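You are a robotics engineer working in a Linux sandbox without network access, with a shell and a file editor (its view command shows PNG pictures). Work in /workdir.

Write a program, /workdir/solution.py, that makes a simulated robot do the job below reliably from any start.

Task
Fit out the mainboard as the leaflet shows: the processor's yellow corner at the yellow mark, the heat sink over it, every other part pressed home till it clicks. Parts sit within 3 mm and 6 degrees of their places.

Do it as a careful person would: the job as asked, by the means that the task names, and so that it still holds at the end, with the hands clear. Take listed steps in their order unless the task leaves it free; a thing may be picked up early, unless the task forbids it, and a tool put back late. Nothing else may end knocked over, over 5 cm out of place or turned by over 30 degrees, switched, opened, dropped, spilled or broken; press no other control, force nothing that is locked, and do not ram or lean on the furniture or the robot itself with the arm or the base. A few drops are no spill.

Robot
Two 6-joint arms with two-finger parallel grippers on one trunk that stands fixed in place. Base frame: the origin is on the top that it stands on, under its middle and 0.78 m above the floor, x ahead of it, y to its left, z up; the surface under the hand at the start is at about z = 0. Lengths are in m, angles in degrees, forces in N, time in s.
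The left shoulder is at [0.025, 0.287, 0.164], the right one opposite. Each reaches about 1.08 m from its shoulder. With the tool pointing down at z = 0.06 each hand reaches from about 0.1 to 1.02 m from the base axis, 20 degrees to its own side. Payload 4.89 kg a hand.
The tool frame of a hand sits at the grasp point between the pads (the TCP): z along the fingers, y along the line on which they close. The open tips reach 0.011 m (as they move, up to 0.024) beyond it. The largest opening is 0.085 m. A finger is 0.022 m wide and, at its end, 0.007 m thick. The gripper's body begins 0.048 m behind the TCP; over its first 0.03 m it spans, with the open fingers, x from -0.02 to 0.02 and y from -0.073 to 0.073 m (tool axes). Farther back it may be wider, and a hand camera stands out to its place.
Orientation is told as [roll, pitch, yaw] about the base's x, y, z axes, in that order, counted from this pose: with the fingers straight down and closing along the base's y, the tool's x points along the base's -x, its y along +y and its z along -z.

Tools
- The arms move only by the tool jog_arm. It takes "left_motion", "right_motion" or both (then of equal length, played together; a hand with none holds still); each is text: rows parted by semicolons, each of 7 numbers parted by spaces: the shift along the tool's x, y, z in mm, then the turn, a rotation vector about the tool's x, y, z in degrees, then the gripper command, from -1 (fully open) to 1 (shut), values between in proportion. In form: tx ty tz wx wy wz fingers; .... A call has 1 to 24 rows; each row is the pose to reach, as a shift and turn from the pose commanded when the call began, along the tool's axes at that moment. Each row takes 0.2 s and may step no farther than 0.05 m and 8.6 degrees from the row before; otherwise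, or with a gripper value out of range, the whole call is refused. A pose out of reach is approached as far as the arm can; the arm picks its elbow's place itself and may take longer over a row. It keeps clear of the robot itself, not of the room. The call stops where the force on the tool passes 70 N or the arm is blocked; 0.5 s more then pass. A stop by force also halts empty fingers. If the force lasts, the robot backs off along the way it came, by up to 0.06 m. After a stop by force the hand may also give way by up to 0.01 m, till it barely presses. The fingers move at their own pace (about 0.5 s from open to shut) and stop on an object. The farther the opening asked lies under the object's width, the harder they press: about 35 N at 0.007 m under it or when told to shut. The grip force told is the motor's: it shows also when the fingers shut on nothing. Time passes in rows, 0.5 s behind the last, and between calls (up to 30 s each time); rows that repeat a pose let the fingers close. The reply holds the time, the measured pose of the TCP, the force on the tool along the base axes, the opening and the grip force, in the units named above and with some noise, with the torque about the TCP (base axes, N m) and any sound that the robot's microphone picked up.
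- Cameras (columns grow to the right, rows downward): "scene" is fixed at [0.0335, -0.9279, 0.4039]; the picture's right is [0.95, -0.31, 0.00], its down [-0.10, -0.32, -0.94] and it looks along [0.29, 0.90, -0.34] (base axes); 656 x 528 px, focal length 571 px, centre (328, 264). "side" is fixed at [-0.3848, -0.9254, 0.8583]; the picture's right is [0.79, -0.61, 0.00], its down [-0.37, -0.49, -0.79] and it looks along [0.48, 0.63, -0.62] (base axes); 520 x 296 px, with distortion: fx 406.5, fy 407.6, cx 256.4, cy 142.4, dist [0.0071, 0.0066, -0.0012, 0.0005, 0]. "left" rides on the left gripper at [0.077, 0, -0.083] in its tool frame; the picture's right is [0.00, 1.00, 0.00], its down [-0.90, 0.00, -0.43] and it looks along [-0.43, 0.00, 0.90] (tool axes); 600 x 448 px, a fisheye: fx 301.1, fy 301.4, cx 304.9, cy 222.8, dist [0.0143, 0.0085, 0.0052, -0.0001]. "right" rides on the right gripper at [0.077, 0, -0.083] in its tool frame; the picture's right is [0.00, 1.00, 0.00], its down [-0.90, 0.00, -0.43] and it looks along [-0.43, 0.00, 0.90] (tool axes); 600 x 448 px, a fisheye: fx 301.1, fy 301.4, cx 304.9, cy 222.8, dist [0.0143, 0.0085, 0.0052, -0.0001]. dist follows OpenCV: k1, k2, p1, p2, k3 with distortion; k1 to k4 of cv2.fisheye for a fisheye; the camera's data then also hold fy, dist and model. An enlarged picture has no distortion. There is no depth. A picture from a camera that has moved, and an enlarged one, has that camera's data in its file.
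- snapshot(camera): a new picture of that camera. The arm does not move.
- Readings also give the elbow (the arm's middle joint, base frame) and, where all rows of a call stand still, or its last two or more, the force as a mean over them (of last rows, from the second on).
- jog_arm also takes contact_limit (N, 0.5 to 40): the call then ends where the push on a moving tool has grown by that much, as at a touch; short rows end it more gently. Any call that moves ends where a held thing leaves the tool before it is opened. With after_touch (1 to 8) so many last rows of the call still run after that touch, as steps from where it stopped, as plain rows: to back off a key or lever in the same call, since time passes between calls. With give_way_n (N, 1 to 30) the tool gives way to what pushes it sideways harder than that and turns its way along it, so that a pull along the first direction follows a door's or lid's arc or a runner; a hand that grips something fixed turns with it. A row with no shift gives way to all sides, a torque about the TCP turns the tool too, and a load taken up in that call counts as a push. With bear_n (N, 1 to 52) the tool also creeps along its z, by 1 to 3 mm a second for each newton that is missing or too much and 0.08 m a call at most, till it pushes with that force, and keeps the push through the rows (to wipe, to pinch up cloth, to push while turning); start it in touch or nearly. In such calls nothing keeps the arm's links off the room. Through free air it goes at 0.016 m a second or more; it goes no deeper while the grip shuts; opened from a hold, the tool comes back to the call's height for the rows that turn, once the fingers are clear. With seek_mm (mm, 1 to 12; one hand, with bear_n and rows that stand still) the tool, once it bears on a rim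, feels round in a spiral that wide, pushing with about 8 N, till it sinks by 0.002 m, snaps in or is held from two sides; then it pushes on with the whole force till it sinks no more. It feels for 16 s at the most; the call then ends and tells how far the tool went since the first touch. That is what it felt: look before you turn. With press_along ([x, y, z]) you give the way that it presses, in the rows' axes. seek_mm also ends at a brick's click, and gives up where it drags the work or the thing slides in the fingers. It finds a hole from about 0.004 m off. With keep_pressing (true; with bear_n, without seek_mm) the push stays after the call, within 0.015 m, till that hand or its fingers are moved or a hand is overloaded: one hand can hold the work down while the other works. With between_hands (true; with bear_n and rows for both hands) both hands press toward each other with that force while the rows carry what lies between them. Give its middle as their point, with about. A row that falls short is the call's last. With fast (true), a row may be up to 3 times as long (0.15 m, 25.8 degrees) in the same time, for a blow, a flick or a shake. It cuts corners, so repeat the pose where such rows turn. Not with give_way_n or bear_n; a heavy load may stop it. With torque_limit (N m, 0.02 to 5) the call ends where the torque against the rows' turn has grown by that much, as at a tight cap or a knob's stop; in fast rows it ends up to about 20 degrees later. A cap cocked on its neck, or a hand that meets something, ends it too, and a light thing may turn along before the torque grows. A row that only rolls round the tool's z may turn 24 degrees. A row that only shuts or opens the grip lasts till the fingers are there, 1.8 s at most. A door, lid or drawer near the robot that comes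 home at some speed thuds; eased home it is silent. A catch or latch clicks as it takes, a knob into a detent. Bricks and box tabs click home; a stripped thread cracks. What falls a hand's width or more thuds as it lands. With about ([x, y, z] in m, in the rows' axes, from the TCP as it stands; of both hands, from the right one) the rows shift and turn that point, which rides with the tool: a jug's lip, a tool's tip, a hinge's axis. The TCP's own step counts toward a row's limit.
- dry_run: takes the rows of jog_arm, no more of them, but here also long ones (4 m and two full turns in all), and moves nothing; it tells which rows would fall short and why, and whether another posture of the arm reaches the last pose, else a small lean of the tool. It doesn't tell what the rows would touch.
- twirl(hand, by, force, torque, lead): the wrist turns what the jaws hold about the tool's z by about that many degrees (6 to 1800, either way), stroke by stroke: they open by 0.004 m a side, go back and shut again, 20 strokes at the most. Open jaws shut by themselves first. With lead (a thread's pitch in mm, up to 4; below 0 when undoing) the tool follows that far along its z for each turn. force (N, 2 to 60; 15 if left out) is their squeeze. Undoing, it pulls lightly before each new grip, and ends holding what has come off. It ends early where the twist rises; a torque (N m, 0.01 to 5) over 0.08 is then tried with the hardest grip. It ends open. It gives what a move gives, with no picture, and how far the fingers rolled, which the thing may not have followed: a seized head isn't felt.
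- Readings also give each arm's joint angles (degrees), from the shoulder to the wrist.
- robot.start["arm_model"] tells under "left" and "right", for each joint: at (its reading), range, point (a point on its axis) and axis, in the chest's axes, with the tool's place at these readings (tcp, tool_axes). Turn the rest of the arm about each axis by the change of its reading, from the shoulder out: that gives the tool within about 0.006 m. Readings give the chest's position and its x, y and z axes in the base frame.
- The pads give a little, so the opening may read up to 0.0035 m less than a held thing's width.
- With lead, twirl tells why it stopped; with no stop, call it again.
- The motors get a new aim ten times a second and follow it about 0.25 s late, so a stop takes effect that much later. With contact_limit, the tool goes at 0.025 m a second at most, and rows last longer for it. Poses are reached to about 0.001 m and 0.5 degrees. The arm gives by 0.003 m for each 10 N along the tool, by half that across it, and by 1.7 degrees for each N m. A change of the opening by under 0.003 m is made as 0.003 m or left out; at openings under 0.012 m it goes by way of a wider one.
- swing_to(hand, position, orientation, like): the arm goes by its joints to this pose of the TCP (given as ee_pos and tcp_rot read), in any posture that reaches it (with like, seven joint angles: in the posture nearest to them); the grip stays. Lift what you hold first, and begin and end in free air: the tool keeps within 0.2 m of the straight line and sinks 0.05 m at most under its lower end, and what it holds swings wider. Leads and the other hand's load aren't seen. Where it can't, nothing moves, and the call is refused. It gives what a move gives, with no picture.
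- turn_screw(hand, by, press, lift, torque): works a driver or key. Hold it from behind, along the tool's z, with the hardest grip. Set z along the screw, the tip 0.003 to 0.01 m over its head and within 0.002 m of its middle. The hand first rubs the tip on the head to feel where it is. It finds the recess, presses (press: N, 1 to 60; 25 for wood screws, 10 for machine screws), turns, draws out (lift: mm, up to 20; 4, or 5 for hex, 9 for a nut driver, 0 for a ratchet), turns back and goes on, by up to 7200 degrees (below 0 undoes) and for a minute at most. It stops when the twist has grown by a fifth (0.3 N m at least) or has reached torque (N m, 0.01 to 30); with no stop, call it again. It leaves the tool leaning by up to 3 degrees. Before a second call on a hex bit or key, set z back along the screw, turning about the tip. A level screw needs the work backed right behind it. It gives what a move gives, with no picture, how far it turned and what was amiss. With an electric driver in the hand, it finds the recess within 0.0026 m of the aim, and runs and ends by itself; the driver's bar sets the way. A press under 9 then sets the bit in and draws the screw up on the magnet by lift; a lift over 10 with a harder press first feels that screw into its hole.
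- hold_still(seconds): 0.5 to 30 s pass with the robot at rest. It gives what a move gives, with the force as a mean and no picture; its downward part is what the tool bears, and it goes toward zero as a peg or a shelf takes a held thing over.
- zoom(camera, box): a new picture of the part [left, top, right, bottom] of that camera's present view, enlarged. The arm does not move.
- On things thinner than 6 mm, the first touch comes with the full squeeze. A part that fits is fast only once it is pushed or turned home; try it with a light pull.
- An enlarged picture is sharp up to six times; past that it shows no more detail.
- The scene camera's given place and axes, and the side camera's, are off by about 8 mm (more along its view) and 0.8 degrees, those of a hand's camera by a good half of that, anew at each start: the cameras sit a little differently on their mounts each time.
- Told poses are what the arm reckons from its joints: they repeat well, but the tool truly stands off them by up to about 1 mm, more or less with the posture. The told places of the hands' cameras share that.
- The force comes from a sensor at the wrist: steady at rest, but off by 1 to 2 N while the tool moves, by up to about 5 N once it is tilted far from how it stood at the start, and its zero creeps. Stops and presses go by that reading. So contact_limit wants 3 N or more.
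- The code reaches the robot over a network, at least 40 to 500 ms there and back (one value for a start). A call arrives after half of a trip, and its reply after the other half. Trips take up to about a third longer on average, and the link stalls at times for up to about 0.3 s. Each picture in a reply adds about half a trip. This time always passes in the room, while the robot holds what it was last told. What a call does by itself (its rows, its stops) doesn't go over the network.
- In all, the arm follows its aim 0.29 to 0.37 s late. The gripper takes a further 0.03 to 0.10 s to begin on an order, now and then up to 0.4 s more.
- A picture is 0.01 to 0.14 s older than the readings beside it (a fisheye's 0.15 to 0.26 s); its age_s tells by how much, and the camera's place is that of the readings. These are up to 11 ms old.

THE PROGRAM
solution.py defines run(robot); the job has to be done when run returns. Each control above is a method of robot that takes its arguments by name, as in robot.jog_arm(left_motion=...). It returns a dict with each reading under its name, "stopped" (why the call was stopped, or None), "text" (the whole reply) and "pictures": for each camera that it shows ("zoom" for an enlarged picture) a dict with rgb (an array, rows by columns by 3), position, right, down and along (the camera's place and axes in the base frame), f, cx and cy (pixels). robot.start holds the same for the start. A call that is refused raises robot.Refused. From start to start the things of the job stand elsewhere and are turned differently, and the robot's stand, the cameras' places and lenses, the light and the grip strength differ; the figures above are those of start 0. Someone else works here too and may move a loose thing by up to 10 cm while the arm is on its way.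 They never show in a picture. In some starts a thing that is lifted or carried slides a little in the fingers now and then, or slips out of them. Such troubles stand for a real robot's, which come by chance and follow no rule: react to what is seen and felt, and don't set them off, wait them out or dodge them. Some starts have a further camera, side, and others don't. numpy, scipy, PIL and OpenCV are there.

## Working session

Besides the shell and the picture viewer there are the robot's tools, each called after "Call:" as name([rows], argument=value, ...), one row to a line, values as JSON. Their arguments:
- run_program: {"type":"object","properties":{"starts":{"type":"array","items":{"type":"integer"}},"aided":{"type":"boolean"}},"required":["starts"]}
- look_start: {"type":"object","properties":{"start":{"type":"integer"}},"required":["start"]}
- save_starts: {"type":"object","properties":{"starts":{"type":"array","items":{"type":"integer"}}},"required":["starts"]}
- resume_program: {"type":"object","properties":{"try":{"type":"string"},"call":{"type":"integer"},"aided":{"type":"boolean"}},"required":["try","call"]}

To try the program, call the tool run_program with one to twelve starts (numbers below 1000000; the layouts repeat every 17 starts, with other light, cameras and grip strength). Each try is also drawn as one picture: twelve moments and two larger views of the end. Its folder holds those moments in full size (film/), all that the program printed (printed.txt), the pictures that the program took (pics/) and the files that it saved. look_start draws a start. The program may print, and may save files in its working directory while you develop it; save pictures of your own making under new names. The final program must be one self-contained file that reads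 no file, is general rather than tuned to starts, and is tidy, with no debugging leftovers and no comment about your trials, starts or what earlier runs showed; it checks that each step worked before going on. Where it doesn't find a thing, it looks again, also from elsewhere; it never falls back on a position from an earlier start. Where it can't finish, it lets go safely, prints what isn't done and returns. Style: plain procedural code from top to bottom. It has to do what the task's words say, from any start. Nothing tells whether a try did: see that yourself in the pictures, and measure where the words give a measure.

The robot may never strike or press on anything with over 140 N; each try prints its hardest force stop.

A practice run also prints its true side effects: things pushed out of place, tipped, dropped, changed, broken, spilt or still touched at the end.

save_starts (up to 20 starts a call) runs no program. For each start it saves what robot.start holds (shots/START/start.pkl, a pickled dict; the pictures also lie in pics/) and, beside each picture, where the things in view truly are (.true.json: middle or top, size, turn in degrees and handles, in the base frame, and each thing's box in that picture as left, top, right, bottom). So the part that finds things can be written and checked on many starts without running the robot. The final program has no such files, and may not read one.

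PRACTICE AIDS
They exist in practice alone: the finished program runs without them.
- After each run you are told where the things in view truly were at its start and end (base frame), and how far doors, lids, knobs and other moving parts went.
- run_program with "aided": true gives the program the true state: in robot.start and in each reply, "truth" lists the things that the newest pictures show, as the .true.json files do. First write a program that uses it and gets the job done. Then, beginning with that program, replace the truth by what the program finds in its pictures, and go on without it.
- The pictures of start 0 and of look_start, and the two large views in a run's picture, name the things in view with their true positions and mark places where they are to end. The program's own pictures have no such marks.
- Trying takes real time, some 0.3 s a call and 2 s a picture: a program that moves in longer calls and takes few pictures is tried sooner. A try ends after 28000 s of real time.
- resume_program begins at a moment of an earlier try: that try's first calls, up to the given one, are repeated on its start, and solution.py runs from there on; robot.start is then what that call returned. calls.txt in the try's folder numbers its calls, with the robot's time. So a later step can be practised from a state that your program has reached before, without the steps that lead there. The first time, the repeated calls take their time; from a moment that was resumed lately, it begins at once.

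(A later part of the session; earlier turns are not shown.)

View /workdir/v/t.png

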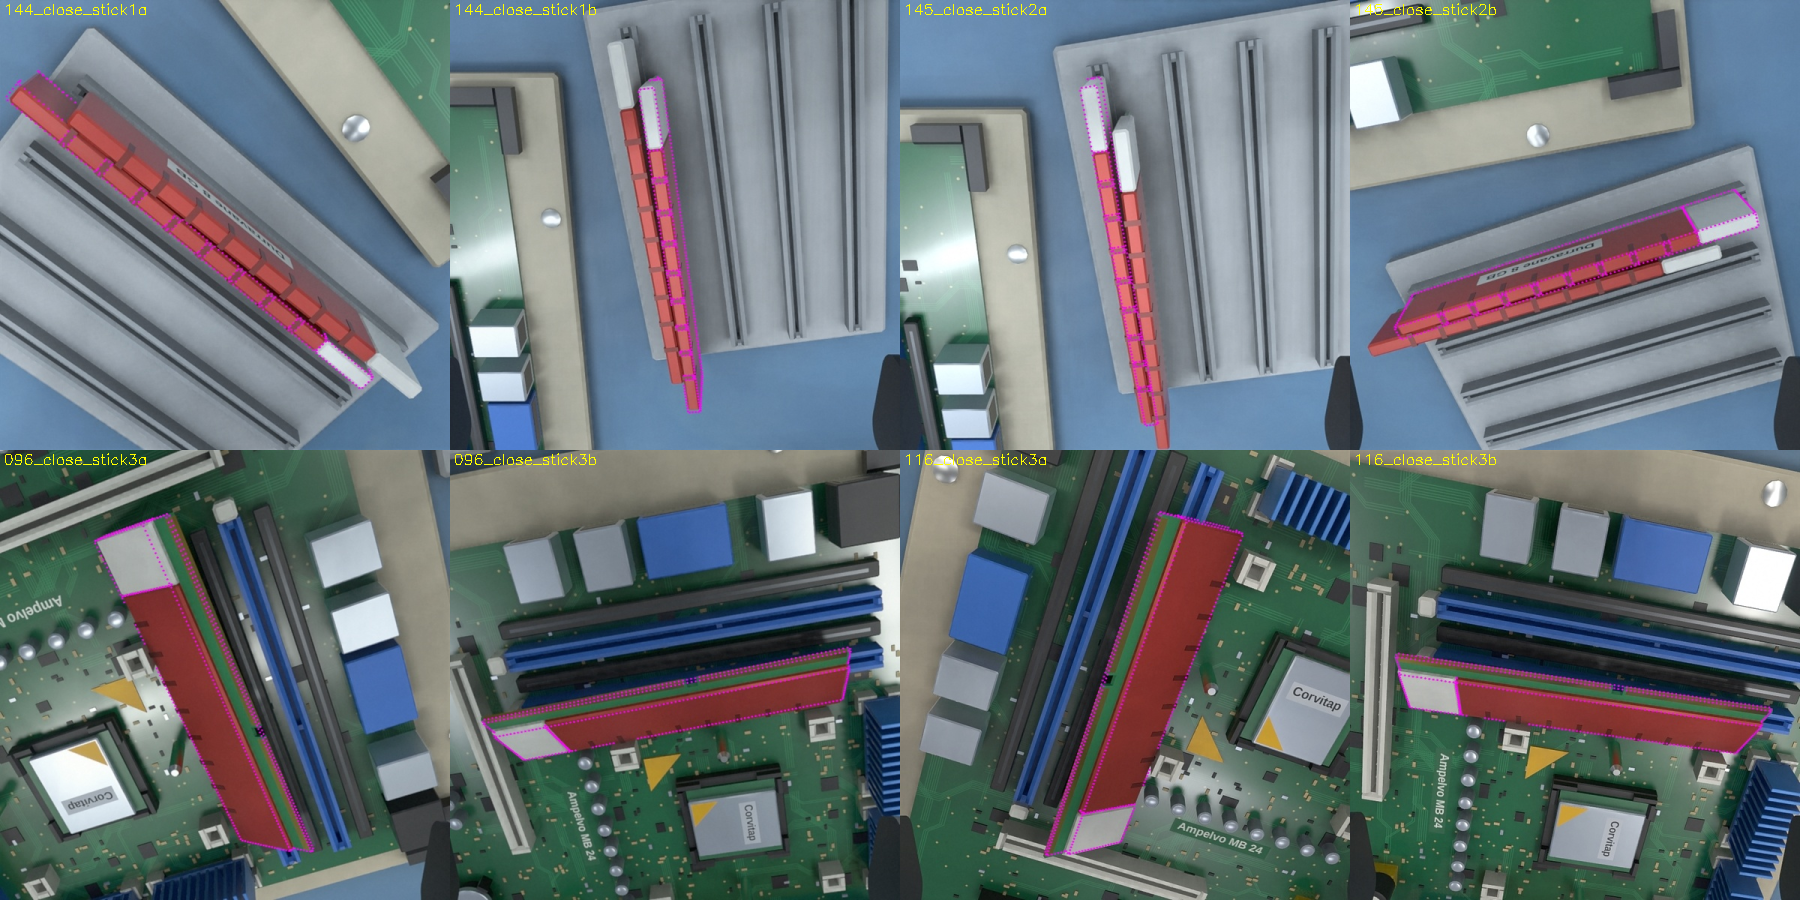

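```bash
cd /workdir && cat src/a_geom.py src/d_things.py
```

```text
"""Fits out the mainboard as its leaflet shows.

Lengths are in mm, angles in degrees, poses are 4 x 4 matrices in the base frame.
"""
from functools import cache
from itertools import product

import cv2
import numpy as np
from scipy.optimize import least_squares
from scipy.spatial import ConvexHull, cKDTree
from scipy.spatial.transform import Rotation

# ---------------------------------------------------------------- poses

EX, EY, EZ = np.eye(3)


def unit(v):
    v = np.asarray(v, float)
    return v / (np.linalg.norm(v, axis=-1, keepdims=True) + 1e-12)


def shift(x=0.0, y=0.0, z=0.0):
    pose = np.eye(4)
    pose[:3, 3] = x, y, z
    return pose


def turn(axis, degrees):
    pose = np.eye(4)
    pose[:3, :3] = Rotation.from_rotvec(unit(axis) * degrees, degrees=True).as_matrix()
    return pose


def frame(origin, x_axis, z_axis):
    """The pose with this z axis, and its x axis as near to the given one as can be."""
    z = unit(z_axis)
    x = unit(x_axis - z * (z @ x_axis))
    pose = shift(*origin)
    pose[:3, :3] = np.column_stack([x, np.cross(z, x), z])
    return pose


def inverse(pose):
    back = np.eye(4)
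    back[:3, :3] = pose[:3, :3].T
    back[:3, 3] = -pose[:3, :3].T @ pose[:3, 3]
    return back


def apply(pose, points):
    return np.asarray(points, float) @ pose[:3, :3].T + pose[:3, 3]


def from_step(step):
    """The pose for a shift (mm) and a rotation vector (degrees)."""
    pose = shift(*step[:3])
    pose[:3, :3] = Rotation.from_rotvec(step[3:], degrees=True).as_matrix()
    return pose


def to_step(pose):
    return np.r_[pose[:3, 3], Rotation.from_matrix(pose[:3, :3]).as_rotvec(degrees=True)]


def angle_between(a, b):
    return np.degrees(np.arccos(np.clip(unit(a) @ unit(b), -1, 1)))


def heading(v):
    return np.degrees(np.arctan2(v[1], v[0]))


# ---------------------------------------------------------------- shapes made of convex pieces


def box(x0, x1, y0, y1, z0, z1):
    return np.array([[x, y, z] for x in (x0, x1) for y in (y0, y1) for z in (z0, z1)], float)


def block(x, y, length, width, z0, z1):
    return box(x - length / 2, x + length / 2, y - width / 2, y + width / 2, z0, z1)


def cone(r0, r1, z0, z1, x=0.0, y=0.0, sides=24):
    a = np.arange(sides) * 2 * np.pi / sides
    return np.vstack([np.c_[x + r * np.cos(a), y + r * np.sin(a), np.full(sides, z)] for r, z in ((r0, z0), (r1, z1))])


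def prism(outline, z0, z1):
    return np.array([[x, y, z] for x, y in outline for z in (z0, z1)], float)


def make_shape(pieces, spacing=1.0):
    """Lists each convex piece's planes, and points along its edges with the normals of the two faces there."""
    planes, rows = [], []
    for piece in pieces:
        hull = ConvexHull(piece)
        planes.append(np.unique(hull.equations.round(5), axis=0))
        for a, neighbours in enumerate(hull.neighbors):
            for k, b in enumerate(neighbours):
                n1, n2 = hull.equations[a, :3], hull.equations[b, :3]
                if b > a and n1 @ n2 < 0.9999:
                    start, stop = piece[np.delete(hull.simplices[a], k)]
                    count, along = max(1, round(np.linalg.norm(stop - start) / spacing)), unit(stop - start)
                    rows += [[start + (n + 0.5) / count * (stop - start), along, n1, n2] for n in range(count)]
    points, along, n1, n2 = (np.array(column) for column in zip(*rows))
    return dict(pieces=pieces, corners=np.vstack(pieces), planes=planes, points=points, along=along, n1=n1, n2=n2)


def entry_depth(planes, origins, rays):
    """How far along each ray it enters a convex piece; infinite where it misses."""
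    slope = rays @ planes[:, :3].T
    height = origins @ planes[:, :3].T + planes[:, 3]
    t = -height / np.where(np.abs(slope) < 1e-9, 1e-9, slope)
    enter = np.where(slope < 0, t, -np.inf).max(axis=1)
    leave = np.where(slope > -1e-9, t, np.inf).min(axis=1)
    return np.where((enter < leave) & (leave > 0), enter, np.inf)


def hidden(shape, pose, points, eye):
    """Which of these points the shape hides from the eye."""
    back = inverse(pose)
    points, eye = apply(back, points), apply(back, eye)
    blocked = np.zeros(len(points), bool)
    for planes in shape["planes"]:
        blocked |= entry_depth(planes, points, eye - points) < 1
    return blocked


# ---------------------------------------------------------------- what the things look like
# A part's frame has its origin in the middle of what it rests on when it is fitted, and z up.
# The board's frame has its origin on the bench under the processor's socket, x toward the regulators' seats.

QUARTERS = [turn(EZ, 90 * n) for n in range(4)]
HALVES = QUARTERS[::2]
CORNERS = [(x, y) for x in (-1, 1) for y in (-1, 1)]


def moved(pose, pieces):
    return [apply(pose, piece) for piece in pieces]


def finned(length, width, height, count):
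    return [block(0, 0, length, width, 0, 2.4)] + [block(0, y, length, 1.5, 2.4, height)
                                                   for y in np.linspace(0.75 - width / 2, width / 2 - 0.75, count)]


def plate(x, y, length, width):
    return np.vstack([block(x, y, length, width, 0, 7), block(x, y, length - 2, width - 2, 7, 8)])


def well(x, y, length, width, foot, top, wall, chamfer=1.5):
    """Four walls round a hole, with a chamfer at its mouth."""
    a, b = length / 2, width / 2
    cut = [(0, foot), (0, top), (wall - chamfer, top), (wall, top - chamfer), (wall, foot)]
    return ([np.array([[x + u, y + s * (b - v), z] for u in (-a, a) for v, z in cut]) for s in (-1, 1)]
            + [np.array([[x + s * (a - v), y + u, z] for u in (wall - b, b - wall) for v, z in cut]) for s in (-1, 1)])


def corner_guides(x, y, length, width, foot, top, leg, wall):
    return [box(x + u * length / 2, x + u * (length / 2 - p), y + v * width / 2, y + v * (width / 2 - q), foot, top)
            for u, v in CORNERS for p, q in ((leg, wall), (wall, leg))]


def bounds(pieces):
    return [solid(*np.c_[piece.min(axis=0), piece.max(axis=0)].ravel()) for piece in pieces]


def kind(pieces, solids=None, **more):
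    shape = make_shape(pieces, max(0.8, np.ptp(np.vstack(pieces), axis=0).max() / 90))
    low, high = shape["corners"].min(axis=0), shape["corners"].max(axis=0)
    return dict(shape=shape, solids=np.array(bounds(pieces) if solids is None else solids), middle=(low + high) / 2,
                size=high - low, radius=np.linalg.norm(high - low) / 2, **more)


def card_kind(tab, rear, front, top, cooler):
    """Its gold tab, its plate, its bracket, its cooler and its connector. It lies on bracket and cooler, at a slope."""
    return kind([box(-0.8, 0.8, -tab / 2, tab / 2, 0, 9), box(-0.8, 0.8, rear, front, 9, top),
                 box(-15, 2.6, front, front + 2, 5.8, top + 12), box(-11, -0.8, -cooler / 2, cooler / 2, 17, top - 4.2),
                 box(-12.6, -0.8, front - 16, front, 19.7, 36)],
                tab=tab, top=top, front=front, bare=(rear + 10, cooler / 2 + 13),
                slope=np.degrees(4 / (front + cooler / 2)))


MEMORY_ROWS = (-66, -88, 66, 88)
CAPACITORS = [(-57, y) for y in range(-42, 43, 12)] + [(-140, -50), (-140, 10), (-120, 20), (-120, 30)]
CELL_CLIPS = [piece for n in range(4) for piece in
              moved(shift(-129, -26) @ turn(EZ, 45 + 90 * n), [box(10.4, 13.2, -2.5, 2.5, 12, 20)])]
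SEAT_GUIDES = (corner_guides(0, 0, 44.2, 44.2, 17, 20, 10, 2.5) + corner_guides(-115, -80, 39, 39, 12, 18, 7, 2)
               + corner_guides(65, -26, 19.1, 47.1, 12, 18, 7, 2) + corner_guides(65, 26, 19.1, 47.1, 12, 18, 7, 2))
BOARD_FITTINGS = ([block(0, 0, 44.2, 44.2, 12, 16.8), block(-115, -80, 31, 30, 12, 14)]
                  + [block(65, y, 11, 38, 12, 14) for y in (-26, 26)]
                  + [block(-78, y, 6, 7, 12, 24) for y in MEMORY_ROWS]
                  + [cone(2.5, 2.5, 12, 32, 0, y, 12) for y in (-40, 40)] + [cone(8.5, 8.5, 12, 17, -129, -26)])
BOARD_WELLS = ([(40 * u, 40 * v, 10, 10, 12, 21.4, 2.65) for u, v in CORNERS] + [(-91, -46, 11.6, 11.6, 12, 19, 3.05)]
               + [(-5, y, 139.6, 7.7, 12, 21, 2.8) for y in MEMORY_ROWS]
               + [(-95, 47, 8.2, 91, 12, 22, 3), (-135, 72, 8.2, 41, 12, 22, 3)])
HOLDER_WELLS = [(19, -4, 8.2, 91, 8, 16.5, 3), (-19, 10, 8.2, 41, 8, 16.5, 3)]
RACK_WELLS = [(0, y, 139.6, 7.7, 8, 16, 2.8) for y in (-40.5, -13.5, 13.5, 40.5)]
TRAY_WELLS = ([(100, y, 11.4, 11.4, 8, 17.2, 3.35) for y in (4, -32, -68, -104)]
              + [(100, -143.8, 12.1, 12.1, 8, 14.6, 3.27)])


def fixture_kind(pieces, wells, more_solids=()):
    return kind(pieces + [piece for row in wells for piece in well(*row)],
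                bounds(pieces) + [post(*row[:4], row[5]) for row in wells] + list(more_solids))


KINDS = {
    "processor": kind([block(0, 0, 37.5, 37.5, 0, 1.2), block(0, 0, 36.4, 29, 1.2, 4.4),
                       prism([(-17.5, 13.5), (-6, 13.5), (-17.5, 2)], 4.4, 4.5)]),
    "regulator heat sink": kind(finned(14, 42, 24, 11), [post(0, 0, 14, 42, 24)]),
    "chipset heat sink": kind(finned(34, 34, 18, 9), [post(0, 0, 34, 34, 18)]),
    "beeper": kind([cone(7, 7, 0, 11.2), cone(7, 6.2, 11.2, 12), cone(4.55, 4.55, 12, 12.05), cone(2.4, 2.4, -4.5, 0),
                    cone(1.6, 2.4, -5.5, -4.5)], [post(0, 0, 14, 14, 12), post(0, 0, 4.8, 4.8, 0, -5.5)]),
    "coin cell": kind([cone(9.1, 10, 0, 0.9), cone(10, 10, 0.9, 3.2)], [post(0, 0, 20, 20, 3.2)]),
    "memory stick": kind([block(0, 0, 133, 1.3, 0, 9), box(-66.5, -46.3, -2.6, 2.6, 9, 35.6),
                          box(-46.3, 66.5, -2.6, 2.6, 9, 35.6)]
                         + [block(12 * n - 35.7, 0, 2.1, 4, 35.6, 35.7) for n in range(8)],
                         [post(0, 0, 133, 1.3, 9), post(0, 0, 133, 5.2, 35.6, 9)]),
    "round heat sink": kind([prism([(u * p, v * q) for u, v in CORNERS
                                    for p, q in ((48, 43), (46.5, 46.5), (43, 48))], 0, 3),
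                             block(0, 0, 55.8, 55.8, 27, 30), cone(12, 12, 30, 30.1)]
                            + corner_guides(0, 0, 55.8, 55.8, 30, 35, 12, 2.4)
                            + [cone(2.9, 2.9, 3, 3.05, x, y, 12) for x in (-40, 0, 40) for y in (-40, 40)],
                            [post(0, 0, 96, 96, 3), post(0, 0, 55.8, 55.8, 30)]
                            + bounds(corner_guides(0, 0, 55.8, 55.8, 30, 35, 12, 2.4))),
    "push pin": kind([cone(7, 7, 10, 23.2), cone(7, 6.2, 23.2, 24), cone(5.5, 7, 8, 10), cone(5.5, 5.5, 0, 8),
                      cone(2, 2, -7, 0), cone(1.1, 2, -8.5, -7)],
                     [post(0, 0, 14, 14, 24), post(0, 0, 4, 4, 0, -8.5)]),
    "fan": kind([block(0, 0, 50, 50, 0, 15), cone(23, 23, 15, 15.05), cone(9, 9, 15, 15.1)], [post(0, 0, 50, 50, 15)]),
    "blue card": card_kind(84, -68.3, 78.3, 58, 67.4),
    "yellow card": card_kind(34, -35.8, 53, 54, 24.2),
    "board": fixture_kind([box(-162, 92, -138, 154, 0, 8)] + BOARD_FITTINGS + SEAT_GUIDES + CELL_CLIPS
                          + [block(0, 0, 34, 34, 16.8, 17), cone(4, 4, 17, 17.1, -129, -26, 12),
                             prism([(-34, 34), (-18, 34), (-34, 18)], 12, 12.8)], BOARD_WELLS,
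                          [solid(-150, 80, -114, 130, 0, 12), solid(-64, 73, 108, 132, 0, 38),
                           solid(-66, -12, -115, -104, 0, 27), *[post(x, y, 7, 7, 22) for x, y in CAPACITORS],
                           *[post(-5, y, 140, 7, 21) for y in (-99, -77, 77, 99)],
                           *[post(x, y, 26, 26, 17) for x in (-144, 74) for y in (-109, 125)]]),
    "tray": fixture_kind([plate(45.5, -68, 155, 200)], TRAY_WELLS,
                         [post(0, 0, 28, 28, 14.8), post(0, -58, 14, 14, 14.8)]),
    "rack": fixture_kind([plate(0, 0, 156, 112)], RACK_WELLS),
    "holder": fixture_kind([plate(0, 0, 80, 176)], HOLDER_WELLS),
    "leaflet": kind([box(0, 192, -208, 208, 0, 1.5), apply(turn(EY, 26), box(0, 1.5, -208, 208, 0, 315))],
                    [*carried(turn(EY, 25), solid(0, 16, -208, 208, 0, 325)), solid(0, 192, -208, 208, 0, 2),
                     solid(100, 192, -170, 170, 0, 200)]),
}
ROOM = np.array([solid(-150, 1200, -1500, 1200, -50, 0), solid(-45, 45, -45, 45, 0, 130, 10),
                 solid(-90, -90, 0, 0, 0, 450, 45), solid(800, 1500, -1500, 1200, 0, 700)])
NEXT_STATION = np.array([solid(150, 800, -1500, -585, 0, 130),
                         solid(520, 800, -1500, -640, 0, 300)])  # y counts from the board
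LEAFLET_ZONE = carried(shift(530) @ turn(EY, 24), solid(0, 250, -350, 350, 0, 335))  # kept clear of till it is found

things = {}  # by name: kind and pose
fitted = {}  # by a part's name: its step of the job


def solids_of(name):
    return carried(things[name]["pose"], KINDS[things[name]["kind"]]["solids"])


def middle_of(name):
    return apply(things[name]["pose"], KINDS[things[name]["kind"]]["middle"])


def arm_solids(hand, q, working_end):
    tool, links = arm_at(hand, q)
    return np.vstack([links, carried(tool, HAND_BODY), carried(tool, working_end)])


def in_hand(name):
    return name in riders or any(load and load[0] == name for load in held.values())


def on_bench(but=()):
    """The solids of the arms' feet and of all things that aren't in a hand."""
    return np.vstack([FOOT] + [solids_of(name) for name in things if name not in but and not in_hand(name)])


def standing_about(but=()):
    """All solids that an arm has to keep clear of, apart from the arms."""
    next_station = carried(shift(y=things["board"]["pose"][1, 3] if "board" in things else 0), NEXT_STATION)
    return np.vstack([ROOM, next_station, grown(FOOT, OWN_ROOM), on_bench(but)]
                     + [LEAFLET_ZONE] * ("leaflet" not in things))
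```

```bash
cd /workdir && cat src/e_move.py; cat xdrop.py x2.py xcache.py; sed -n 1,75p src/c_arm.py
```

```text
# ---------------------------------------------------------------- getting about

LOW_THINGS = np.array([solid(-150, 1200, -1500, 1200, -50, 30)])  # where things may lie that haven't been seen
ASIDE, BEHIND = np.array([-60, -18, 95, 77, 90]), np.array([-162, 5, 65, 70, 90])  # postures of a waiting arm


def arm_room(hand, tool, around):
    """By how much the arm keeps clear of these solids, of itself and of its joints' ends; below 0 where it doesn't."""
    q = joints_for(hand, tool)
    if q is None:
        return -99.0
    links, body = arm_at(hand, q)[1], carried(tool, HAND_BODY)
    outer = np.vstack([body, carried(tool, finger_solids(WIDEST, WIDEST)), links[4:]])
    return min(gap(body, around) - 5, gap(grown(links[2:], link_room), around), gap(body, links[3:5]) - 5,
               gap(outer, np.vstack([links[:2], FOOT])) - OWN_ROOM, 2 * np.abs(q[:, None] - JOINT_RANGE).min() - 8)


def working_end(hand):
    """The fingers and what they hold, as solids in the tool's frame."""
    fingers = finger_solids(*sorted((opening_of(hand), max(opening_of(hand), opening_asked[hand]))))
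    loads = [held[hand], *riders.items()] if held[hand] else []
    return np.vstack([fingers] + [carried(pose, KINDS[things[name]["kind"]]["solids"]) for name, pose in loads])


def sweep(hand, start, goal, straight):
    """Poses from start to goal along which the joints turn evenly: on a straight line, or round the arm's base."""
    first, last = joints_for(hand, start), joints_for(hand, goal)
    if first is None or last is None:
        return None
    base = apply(MIRROR[hand], SHOULDER)
    a, b = start[:3, 3] - base, goal[:3, 3] - base
    poses = []
    for share in np.linspace(0, 1, 61):
        pose = arm_at(hand, first + share * (last - first))[0]
        way = a + share * (b - a)
        if not straight:
            way[:2] = (pose[:3, 3] - base)[:2]
        pose[:3, 3] = base + way
        poses.append(pose)
    return poses


def paced(poses, stride):
    """Rows along this path that start and end gently."""
    steps = [to_step(inverse(a) @ b) for a, b in zip(poses, poses[1:])]
    run = np.cumsum([0] + [max(np.linalg.norm(s[:3]) / stride, np.linalg.norm(s[3:]) / 7.5) + 1e-9 for s in steps])
    whole, count = run[-1], int(run[-1]) + 1
    marks = np.linspace(0, whole, count + 1)[1:-1] if whole < 2 else np.linspace(0.5, whole - 0.5, count)
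    places = np.interp(marks, run, np.arange(len(poses)))
    return [between(poses[int(n)], poses[int(n) + 1], n % 1) for n in places] + [poses[-1]]


def path_is_clear(hand, poses, around):
    """The working end may begin and end close to things, but has to keep well clear of them on the way."""
    end = working_end(hand)
    own = np.vstack([around, LOW_THINGS])
    at_ends = [gap(carried(pose, end), own) for pose in (poses[0], poses[-1])]
    least = min(0.0, *(arm_room(hand, pose, around) - 0.5 for pose in (poses[0], poses[-1])))
    joints = [joints_for(hand, pose) for pose in poses]
    if any(q is None for q in joints) or np.abs(np.diff(joints, axis=0)).max() > 25:
        return False
    for pose, q in zip(poses, joints):
        if arm_room(hand, pose, around) < least:
            return False
        need = min(12, *(room - 0.5 + 0.3 * np.linalg.norm((pose - at)[:2, 3])
                         for room, at in zip(at_ends, (poses[0], poses[-1]))))
        if gap(carried(pose, end), np.vstack([own, arm_at(hand, q)[1][:2]])) < need:
            return False
    return True


def leg(hand, start, goal, around, before=()):
    """Rows that follow those before from one pose up, across and down to another, as low as is safe; else None."""
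    for height in (0, 70, 100, 140, 190, 260, 340, 420):
        if height == 0 or height > min(start[2, 3], goal[2, 3]):
            up, over = (shift(z=max(0, height - pose[2, 3])) @ pose for pose in (start, goal))
            for straight in (True, False):
                across = sweep(hand, up, over, straight)
                poses = [start, *line(start, up), *across[1:-1], over, *line(over, goal)] if across else None
                if poses and path_is_clear(hand, [start] + paced(poses, 15), around):
                    rows = [*before, *paced(poses, 30 if held[hand] else 45)]
                    if robot_agrees(hand, rows):
                        return rows
    return None


def route(hand, goal):
    """Rows that lead the tool to the goal, if need be by way of a posture with the arm drawn in."""
    other = arm_solids(OTHER[hand], joints_of(OTHER[hand]), working_end(OTHER[hand]))
    start, around = aim_of(hand), np.vstack([standing_about(), grown(other, OWN_ROOM)])
    if arm_room(hand, goal, around) < -3:
        return None
    rows, last = leg(hand, start, goal, around), joints_for(hand, goal)
    for swing, wrist in ((10, last[5]), (last[0], last[5]), (-30, joints_of(hand)[5]), (35, 0)):
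        if rows is None:
            via = arm_at(hand, [swing, -18, 103, 85, 90, wrist])[0]
            first = leg(hand, start, via, around)
            rows = first and leg(hand, via, goal, around, first)
    return rows


def is_across(hand, pose):
    """Whether this is well on the other arm's side."""
    return (MIRROR[hand] @ pose)[1, 3] > 200


def is_parked(hand, posture):
    return np.abs(joints_of(hand)[:5] - posture).max() < 6


def park(hand, posture):
    """Swings an arm out of the other one's way."""
    if not (held[hand] or is_parked(hand, BEHIND) or is_parked(hand, posture)):
        jog(hand, route(hand, arm_at(hand, [*posture, np.clip(joints_of(hand)[5], -90, 90)])[0]) or [])


def travel(hand, goal, onward=()):
    """Takes the tool through free air to a goal from which it can go on to these poses. Gives why not, or None."""
    if now.get("hand") != hand or is_across(hand, goal):
        park(OTHER[hand], BEHIND if is_across(hand, goal) else ASIDE)
        now["hand"] = hand
    for _ in range(2):
        rows = route(hand, goal)
        if rows and (not onward or robot_agrees(hand, [*rows, *onward])):
            return jog(hand, rows)
        if is_parked(OTHER[hand], BEHIND):
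            break
        park(OTHER[hand], BEHIND)
    return "no way there"


def other_arm(hand):
    """The other arm as solids: as it stands if it holds something, else as far out of this hand's way as it gets."""
    if held[OTHER[hand]]:
        return arm_solids(OTHER[hand], joints_of(OTHER[hand]), finger_solids(*[grip_width[OTHER[hand]]] * 2))
    return arm_at(OTHER[hand], [*BEHIND, 0])[1]


def all_round(hand, but=()):
    """All that this hand has to keep clear of."""
    return np.vstack([standing_about(but), grown(other_arm(hand), OWN_ROOM)])

_travel=travel; DROPPED={}; RNG=np.random.default_rng(5)
def travel(hand,goal,onward=()):
    if held[hand] and abs(goal[1,3]-things['board']['pose'][1,3])<150 and goal[2,3]<125 and NAMES[held[hand][0]] not in DROPPED and NAMES[held[hand][0]] in DROPS:
        k=NAMES[held[hand][0]]; DROPPED[k]=1; rows=route(hand,goal)
        if rows:
            n=max(1,int(len(rows)*DROPS[k])); jog(hand,rows[:n]); log('INDUCED',k,n,len(rows),tool_of(hand)[:3,3].round(0))
            w=opening_of(hand); set_fingers(hand,min(85,w+16)); set_fingers(hand,0); return 'the held thing left the tool'
    return _travel(hand,goal,onward)
DROPS={}
def run(robot):
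    now.update(robot=robot, reply=robot.start, hand=None)
    look_over_bench(); DROPS.update(PLANS[START[0]]); done=set()
    for step in JOB:
        if step[0] in DROPS and step[0] not in done:
            done.add(step[0]); ok=do_step(step); DEBUG("note","DONE" if ok else "FAILED",step[0]); print(step[0],ok,end='; ')
PLANS={3:{'processor':.75,'regulator heat sink':.7,'memory stick':.4},4:{'chipset heat sink':.75,'beeper':.8,'coin cell':.75},
5:{'memory stick':.7,'yellow card':.7,'coin cell':.5},6:{'round heat sink':.7,'push pin':.8,'fan':.7}}

_lob=look_over_bench
START=[None]
def look_over_bench():
    import glob
    c=pickle.load(open('/workdir/cache.pk','rb')).get(tuple(np.round(now['robot'].start['pictures']['scene']['position'],4)))
    if c is None: return _lob()
    things.update(c['things']); mount.update(c['mount']); gains.update(c['gains']); now['hand']='right'; park('left',ASIDE); START[0]=c['s']
    for f in sorted(glob.glob(f"/workdir/runs/013_start{c['s']}/sur_*.pkl")):
        v=pickle.load(open(f,'rb'))
        if 'jpg' in v: v['rgb']=np.ascontiguousarray(cv2.imdecode(v.pop('jpg'),1)[:,:,::-1])
        v['pose']=v['tool']@mount[v['hand']]; v['subject']=ball(on_level(v,np.array([300.,300]),0),200); first_views.append(v)
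    return []


# ---------------------------------------------------------------- solids, to keep things clear of each other
# A solid is a box, rounded out by a radius, in one row: middle, three axes, half sizes, radius.


def solid(x0, x1, y0, y1, z0, z1, radius=0.0):
    low, high = np.array([x0, y0, z0], float), np.array([x1, y1, z1], float)
    return np.r_[(low + high) / 2, np.eye(3).ravel(), np.abs(high - low) / 2, radius]


def post(x, y, length, width, top, foot=0.0):
    return solid(x - length / 2, x + length / 2, y - width / 2, y + width / 2, foot, top)


def rod(a, b, radius):
    axes = frame(a, np.array([0.6, 0.7, 0.4]), b - a)[:3, :3].T
    return np.r_[(a + b) / 2, axes.ravel(), 0, 0, np.linalg.norm(b - a) / 2, radius]


def carried(pose, solids):
    solids = np.array(solids, float).reshape(-1, 16)
    solids[:, :3] = apply(pose, solids[:, :3])
    solids[:, 3:12] = (solids[:, 3:12].reshape(-1, 3, 3) @ pose[:3, :3].T).reshape(-1, 9)
    return solids


def grown(solids, by):
    return solids + by * np.eye(16)[15]


def extents(solids):
    """How far each solid reaches from its middle along x, y and z."""
    return np.einsum("nij,ni->nj", np.abs(solids[:, 3:12].reshape(-1, 3, 3)), solids[:, 12:15]) + solids[:, 15:]


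def gap(first, second, enough=30.0):
    """The least distance between two sets of solids (rather too small than too large), up to enough."""
    apart = second[None, :, :3] - first[:, None, :3]
    i, j = np.nonzero((np.abs(apart) - extents(first)[:, None] - extents(second)[None] < enough).all(axis=2))
    if len(i) == 0:
        return enough
    a, b, apart = first[i], second[j], apart[i, j]
    axes_a, axes_b = a[:, 3:12].reshape(-1, 3, 3), b[:, 3:12].reshape(-1, 3, 3)
    own = np.concatenate([axes_a, axes_b], axis=1)
    lines = np.concatenate([own, np.cross(axes_a[:, :, None], axes_b[:, None]).reshape(-1, 9, 3), apart[:, None],
                            apart[:, None] - own * (own @ apart[:, :, None])], axis=1)
    lines = unit(lines + 1e-7)
    widths = np.abs(lines @ own.transpose(0, 2, 1)) @ np.c_[a[:, 12:15], b[:, 12:15]][:, :, None]
    spaces = (np.abs(lines @ apart[:, :, None]) - widths)[:, :, 0].max(axis=1) - a[:, 15] - b[:, 15]
    return min(enough, spaces.min())


def behind(solids, points, eye):
    """Which of these points the solids hide from the eye."""
    if len(solids) == 0 or len(points) == 0:
        return np.zeros(len(points), bool)
    sight = rod(eye, points.mean(axis=0), np.linalg.norm(points - points.mean(axis=0), axis=1).max())
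    along = np.clip((solids[:, :3] - sight[:3]) @ sight[9:12], -sight[14], sight[14])
    aside = np.linalg.norm(solids[:, :3] - sight[:3] - along[:, None] * sight[9:12], axis=1)
    solids = solids[aside < np.linalg.norm(solids[:, 12:], axis=1) * 1.5 + sight[15]]
    axes, half = solids[:, 3:12].reshape(-1, 3, 3), np.maximum(solids[:, 12:15] + 0.85 * solids[:, 15:] - 0.4, 0)
    origin = np.einsum("nij,nj->ni", axes, eye - solids[:, :3])
    way = ((points - eye) @ axes.reshape(-1, 3).T).reshape(len(points), -1, 3) + 1e-9
    middle, spread = -origin / way, half / np.abs(way)
    enter, leave = (middle - spread).max(axis=2), (middle + spread).min(axis=2)
    return ((enter < leave) & (enter > 0) & (enter < 1)).any(axis=1)


# ---------------------------------------------------------------- the arms

HANDS = ("right", "left")
OTHER = dict(left="right", right="left")
MIRROR = dict(right=np.eye(4), left=np.diag([1.0, -1, 1, 1]))
SHOULDER = np.array([60.0, -420, 164])  # of the right arm; the left one is its mirror image
```

```bash
cd /workdir && sed -n 75,260p src/c_arm.py; grep -n "^def \|^[A-Z_]* = " src/h_find.py src/f_look.py; python3 -c "import mujoco" ; python3 -c "import pybullet"; nproc; free -g
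```

```text
SHOULDER = np.array([60.0, -420, 164])  # of the right arm; the left one is its mirror image
UPPER_ARM, FOREARM, WRIST_OFFSET, WRIST, TOOL_LENGTH = 426.2, 392.0, 134.0, 100.0, 242.1
JOINT_RANGE = np.array([[-165, 165], [-90, 107], [12, 158], [-60, 265], [22, 158], [-173, 173]])
DOWN = turn(EY, 180)
WIDEST = 85.0


def joints_for(hand, tool):
    """The joint angles for this pose of the tool, or None where it is out of reach."""
    tool = MIRROR[hand] @ tool
    x, z = tool[:3, 0], tool[:3, 2]
    wrist = tool[:3, 3] - TOOL_LENGTH * z - SHOULDER
    radius = np.hypot(wrist[0], wrist[1])
    if radius < WRIST_OFFSET + 25:
        return None
    q1 = np.arctan2(wrist[1], wrist[0]) - np.arcsin(WRIST_OFFSET / radius)
    out, side = np.array([np.cos(q1), np.sin(q1), 0]), np.array([-np.sin(q1), np.cos(q1), 0])
    back = unit(np.cross(side, z))
    ahead, up = (wrist + WRIST * back) @ out, (wrist + WRIST * back)[2]
    bend = (ahead ** 2 + up ** 2 - UPPER_ARM ** 2 - FOREARM ** 2) / (2 * UPPER_ARM * FOREARM)
    if abs(bend) > 1:
        return None
    q3 = np.arccos(bend)
    q2 = np.arctan2(ahead, up) - np.arctan2(FOREARM * np.sin(q3), UPPER_ARM + FOREARM * bend)
    q = np.degrees([q1, q2, q3, q2 + q3 + np.arctan2(-back[2], -back @ out), np.arccos(np.clip(side @ z, -1, 1)),
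                    np.arctan2(np.cross(back, x) @ z, back @ x)])
    q[0] = (q[0] + 180) % 360 - 180
    return q if (q > JOINT_RANGE[:, 0]).all() and (q < JOINT_RANGE[:, 1]).all() else None


def arm_at(hand, q):
    """The tool's pose at these joint angles, and the links as solids, from the shoulder outward."""
    q1, q2, q3, q4, q5, q6 = np.radians(q)
    out, side = np.array([np.cos(q1), np.sin(q1), 0]), np.array([-np.sin(q1), np.cos(q1), 0])
    elbow = SHOULDER + UPPER_ARM * (np.sin(q2) * out + np.cos(q2) * EZ)
    joint = elbow + FOREARM * (np.sin(q2 + q3) * out + np.cos(q2 + q3) * EZ)
    back = -np.cos(q4 - q2 - q3) * out - np.sin(q4 - q2 - q3) * EZ
    wrist = joint + WRIST_OFFSET * side - WRIST * back
    z = np.cos(q5) * side + np.sin(q5) * np.cross(back, side)
    x = np.cos(q6) * back + np.sin(q6) * np.cross(z, back)
    flip = np.diag(MIRROR[hand])[:3]
    links = [(SHOULDER, SHOULDER + 160 * side, 62), (SHOULDER + 138 * side, elbow + 138 * side, 52),
             (elbow, elbow + 160 * side, 62), (elbow, joint, 45),
             (joint - 15 * side, joint + WRIST_OFFSET * side, 44), (wrist + 125 * back, wrist, 44),
             (wrist - 25 * z, wrist + 70 * z, 44)]
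    return (frame(flip * (wrist + TOOL_LENGTH * z), flip * x, flip * z),
            np.array([rod(flip * a, flip * b, radius) for a, b, radius in links]))


def tip_ahead(opening):
    """How far the finger tips reach beyond the TCP."""
    return np.sqrt(57.15 ** 2 - (opening / 2 - 6) ** 2) - 33.15


@cache
def finger_solids(narrow, wide):
    """The room that the fingers take, in the tool's frame, while they go from one opening to the other."""
    inner, outer, tip, root = narrow / 2, wide / 2, tip_ahead(narrow), tip_ahead(wide) - 37
    solids = []
    for side in (-1, 1):
        solids += [solid(-half, half, side * inner, side * (outer + thick), back, front) for half, thick, back, front in
                   ((11, 6.5, root, tip), (7.3, 13, root, tip - 5), (17, 31, root - 20, tip - 37))]
        joint = np.array([0, side * (outer + 24), root - 10])
        link = np.array([0, side * (52 + wide / 7), -64 - wide / 4]) - joint
        solids += [*carried(frame(joint, EX, link), solid(-17, 17, -10, 10, 0, np.linalg.norm(link) + 9))]
    return np.array(solids)


HAND_BODY = np.array([solid(-21, 21, -46, 46, -92, -48), solid(-30, 30, -34, 34, -135, -85, 10),
                      solid(-56, -35, -25, 25, -120, -82), solid(38, 92, -20, 20, -122, -84, 4)])
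FOOT = np.array([rod(SHOULDER * [1, s, 0], SHOULDER * [1, s, z], radius)
                 for s in (-1, 1) for z, radius in ((0.05, 78), (1.1, 63))])

OWN_ROOM = 10.0  # how far the robot keeps from itself, at the least

# ---------------------------------------------------------------- talking to the robot

now = dict(clicks=0)  # the robot, its newest reply, the hand at work, and how many clicks have been heard
commanded = {}  # by hand: the pose last commanded, and how many readings bear it out
opening_asked = dict(left=WIDEST, right=WIDEST)
held = dict(left=None, right=None)  # a thing's name, and its pose in the tool's frame
grip_width, grip_edges = {}, {}  # by hand: the opening on the thing held, and the edges that it showed then
link_room = np.array([[14.0], [36], [30], [22], [18]])  # how far the links keep from things, from the elbow outward
riders = {}  # by name: the pose in the tool's frame of a thing that is stuck to the one held


def tool_of(hand):
    pose = shift(*np.array(now["reply"][hand + "_ee_pos"]) * 1000)
    pose[:3, :3] = Rotation.from_euler("xyz", now["reply"][hand + "_tcp_rot"], degrees=True).as_matrix()
    return pose @ DOWN


def joints_of(hand):
    return np.delete(np.array(now["reply"][hand + "_joint angles"], float), 2)


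def opening_of(hand):
    return now["reply"][hand + "_width"] * 1000


def call(control, **arguments):
    """Uses one of the robot's controls, and counts the clicks that it hears. A pop is a click undone."""
    reply = getattr(now["robot"], control)(**arguments)
    sounds = " ".join(text for text in reply["text"].splitlines() if text.startswith("heard"))
    now["clicks"] += sounds.count("snap") - sounds.count("pop")
    return reply


def rows_text(hand, poses):
    """The rows for these poses. Their turns run on past half a circle without a jump."""
    rows, last = [], np.zeros(3)
    for pose in poses:
        step = to_step(inverse(aim_of(hand)) @ pose)
        last = min((step[3:], step[3:] - 360 * unit(step[3:])), key=lambda turned: np.linalg.norm(turned - last))
        rows.append([*step[:3], *last, np.clip(1 - 2 * opening_asked[hand] / WIDEST, -1, 1)])
    return {hand + "_motion": "; ".join(" ".join(f"{number:.3f}" for number in row) for row in rows)}


def robot_agrees(hand, poses):
    """Asks the robot whether it would follow this path to its end."""
    some = [poses[n] for n in np.unique(np.linspace(0, len(poses) - 1, 24).round().astype(int))]
    try:
        return "fall short" not in call("dry_run", **rows_text(hand, some))["text"]
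    except now["robot"].Refused:
        return True


def jog(hand, poses, opening=None, **options):
    """Leads the tool through these poses, a row each. Gives why it was stopped, or None.

    Rows count from the commanded pose. That isn't told, so it is reckoned along and drawn toward the readings.
    After a load on the arm it may be well off; a plain move that misses by a little is then made good.
    """
    if opening is not None:
        opening_asked[hand] = opening
    may_mend = not options
    while poses:
        aim, readings = commanded.get(hand, (tool_of(hand), 1))
        steps = [to_step(inverse(aim) @ pose) for pose in poses[:24]]
        steps = steps[:next((n for n, step in enumerate(steps) if np.linalg.norm(step[3:]) > 160), 24)]
        now["reply"] = call("jog_arm", **rows_text(hand, poses[:len(steps)]), **options)
        aim, poses = poses[len(steps) - 1], poses[len(steps):]
        miss = to_step(inverse(aim) @ tool_of(hand))
        if now["reply"]["stopped"] or "bear_n" in options or np.abs(miss).max() > 2:
            commanded[hand] = tool_of(hand), 1
        elif np.abs(steps).max() > 1:
            commanded[hand] = between(aim, tool_of(hand), 1 / (readings + 1)), min(readings + 1, 4)
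        missed_by = max(np.linalg.norm(miss[:3]), 2 * np.linalg.norm(miss[3:]))
        if "blocked" in (now["reply"]["stopped"] or ""):
            link_room[:] += 15
        may_mend = may_mend and np.linalg.norm(now["reply"][hand + "_wrist_force"]) < 10
        if now["reply"]["stopped"] or missed_by > (25 if may_mend else 6):
            return now["reply"]["stopped"] or "fell short"
        if missed_by > 6:
            DEBUG("note", "mending", hand, miss)
            poses, may_mend = line(tool_of(hand), aim, 15) + poses, False
    return None


def aim_of(hand):
    return commanded.get(hand, (tool_of(hand), 1))[0]


def between(start, goal, share):
    return start @ from_step(to_step(inverse(start) @ goal) * share)


def line(start, goal, stride=40.0):
    step = to_step(inverse(start) @ goal)
    count = int(max(np.linalg.norm(step[:3]) / stride, np.linalg.norm(step[3:]) / 7)) + 1
    return [between(start, goal, (n + 1) / count) for n in range(count)]


def slide(hand, goal, stride=20.0, **options):
    return jog(hand, line(aim_of(hand), goal, stride), **options)


def set_fingers(hand, opening):
    return jog(hand, [aim_of(hand)], opening)
src/h_find.py:5:MAT = np.array([92.0, 130, 166])
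src/h_find.py:6:PALETTE = [("mat", MAT), ("mat", (45, 68, 92)),
src/h_find.py:12:TINTS = ["unseen", *dict(PALETTE)]
src/h_find.py:16:def numbers_of(tints):
src/h_find.py:20:def look(tints, body, attitudes=(UPRIGHT,), more="", rim=False, swing=180, marks=(), least=0.45):
src/h_find.py:31:def pieces_of(kind_name, count):
src/h_find.py:35:ANY_FACE = (UPRIGHT, ON_SIDE, ON_END, UPSIDE_DOWN)
src/h_find.py:37:LOOKS = {
src/h_find.py:63:FIXTURES = ("board", "tray", "rack", "holder")
src/h_find.py:66:PITCH = 2.0
src/h_find.py:69:def steady_attitudes(name):
src/h_find.py:77:def level_attitude(pose):
src/h_find.py:83:def is_upright(name):
src/h_find.py:87:def is_thin(name):
src/h_find.py:91:def set_gains(hand, views):
src/h_find.py:97:def hue_space(rgb):
src/h_find.py:102:def tints_of(view):
src/h_find.py:116:def unexplained(view, name):
src/h_find.py:131:def outline_view(view, name):
src/h_find.py:141:def resting(form, attitude):
src/h_find.py:148:def from_above(outlines, grid):
src/h_find.py:157:def board_middle(views):
src/h_find.py:167:def likely_poses(kind_name, outlines, low, high, floor):
src/h_find.py:196:def likelihood(name, pose):
src/h_find.py:205:def raised(name, pose):
src/h_find.py:213:def best_views(views, points, count):
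src/h_find.py:219:def silhouette(view, pose, piece):
src/h_find.py:228:def filled(kind_name, pose, outlines, enough=1.0):
src/h_find.py:239:def marks_shown(kind_name, pose, views):
src/h_find.py:249:def try_pose(name, pose, views, outlines, level=True, rough=True):
src/h_find.py:271:def usual_poses(kind_name):
src/h_find.py:281:def levelled(kind_name, pose):
src/h_find.py:287:def tipped(kind_name, pose):
src/h_find.py:294:def flipped(kind_name, pose):
src/h_find.py:300:def in_sight_lines(kind_name, pose, views):
src/h_find.py:307:def find(name, views, low, high, least=0.45):
src/h_find.py:346:def mark_changes(view, first):
src/h_find.py:360:def changes_since(firsts):
src/h_find.py:370:def bench_area():
src/h_find.py:376:COUNTS = {kind_name: max(1, [step[0] for step in JOB].count(kind_name)) for kind_name in LOOKS}
src/h_find.py:377:NAMES = {kind_name + f" {n + 1}" * (count > 1): kind_name for kind_name, count in COUNTS.items() for n in range(count)}
src/f_look.py:5:CAMERA = frame([77, 0, -83], EY, np.array([-0.4292, 0, 0.9033]))  # in the tool's frame, as drawn
src/f_look.py:9:def zoom(hand, points):
src/f_look.py:23:def ball(centre, radius):
src/f_look.py:27:def with_covers(view, name):
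src/f_look.py:37:def best_fit(shape, starts, views, slack, axes, favour, reaches=(2.0, 1.2, 0.7, 0.5)):
src/f_look.py:43:def fit_thing(name, views, slack, axes, starts=(), favour=0.65, **options):
src/f_look.py:49:def round_about(pose, by=2.5):
src/f_look.py:53:def aimed_at(centre, distance, slant, azimuth):
src/f_look.py:60:def viewpoint(hand, points, distance, name=None, unlike=(), slants=(25, 5, 45)):
src/f_look.py:82:def look_from(hand, tool, subject):
src/f_look.py:89:def look_round(hand, points, name=None, count=2, nearest=155):
src/f_look.py:104:def outline_of(name):
2
               total        used        free      shared  buff/cache   available
Mem:               3           0           3           0           0           3
Swap:              0           0           0Traceback (most recent call last):
  File "<string>", line 1, in <module>
    import pybullet
ModuleNotFoundError: No module named 'pybullet'
```

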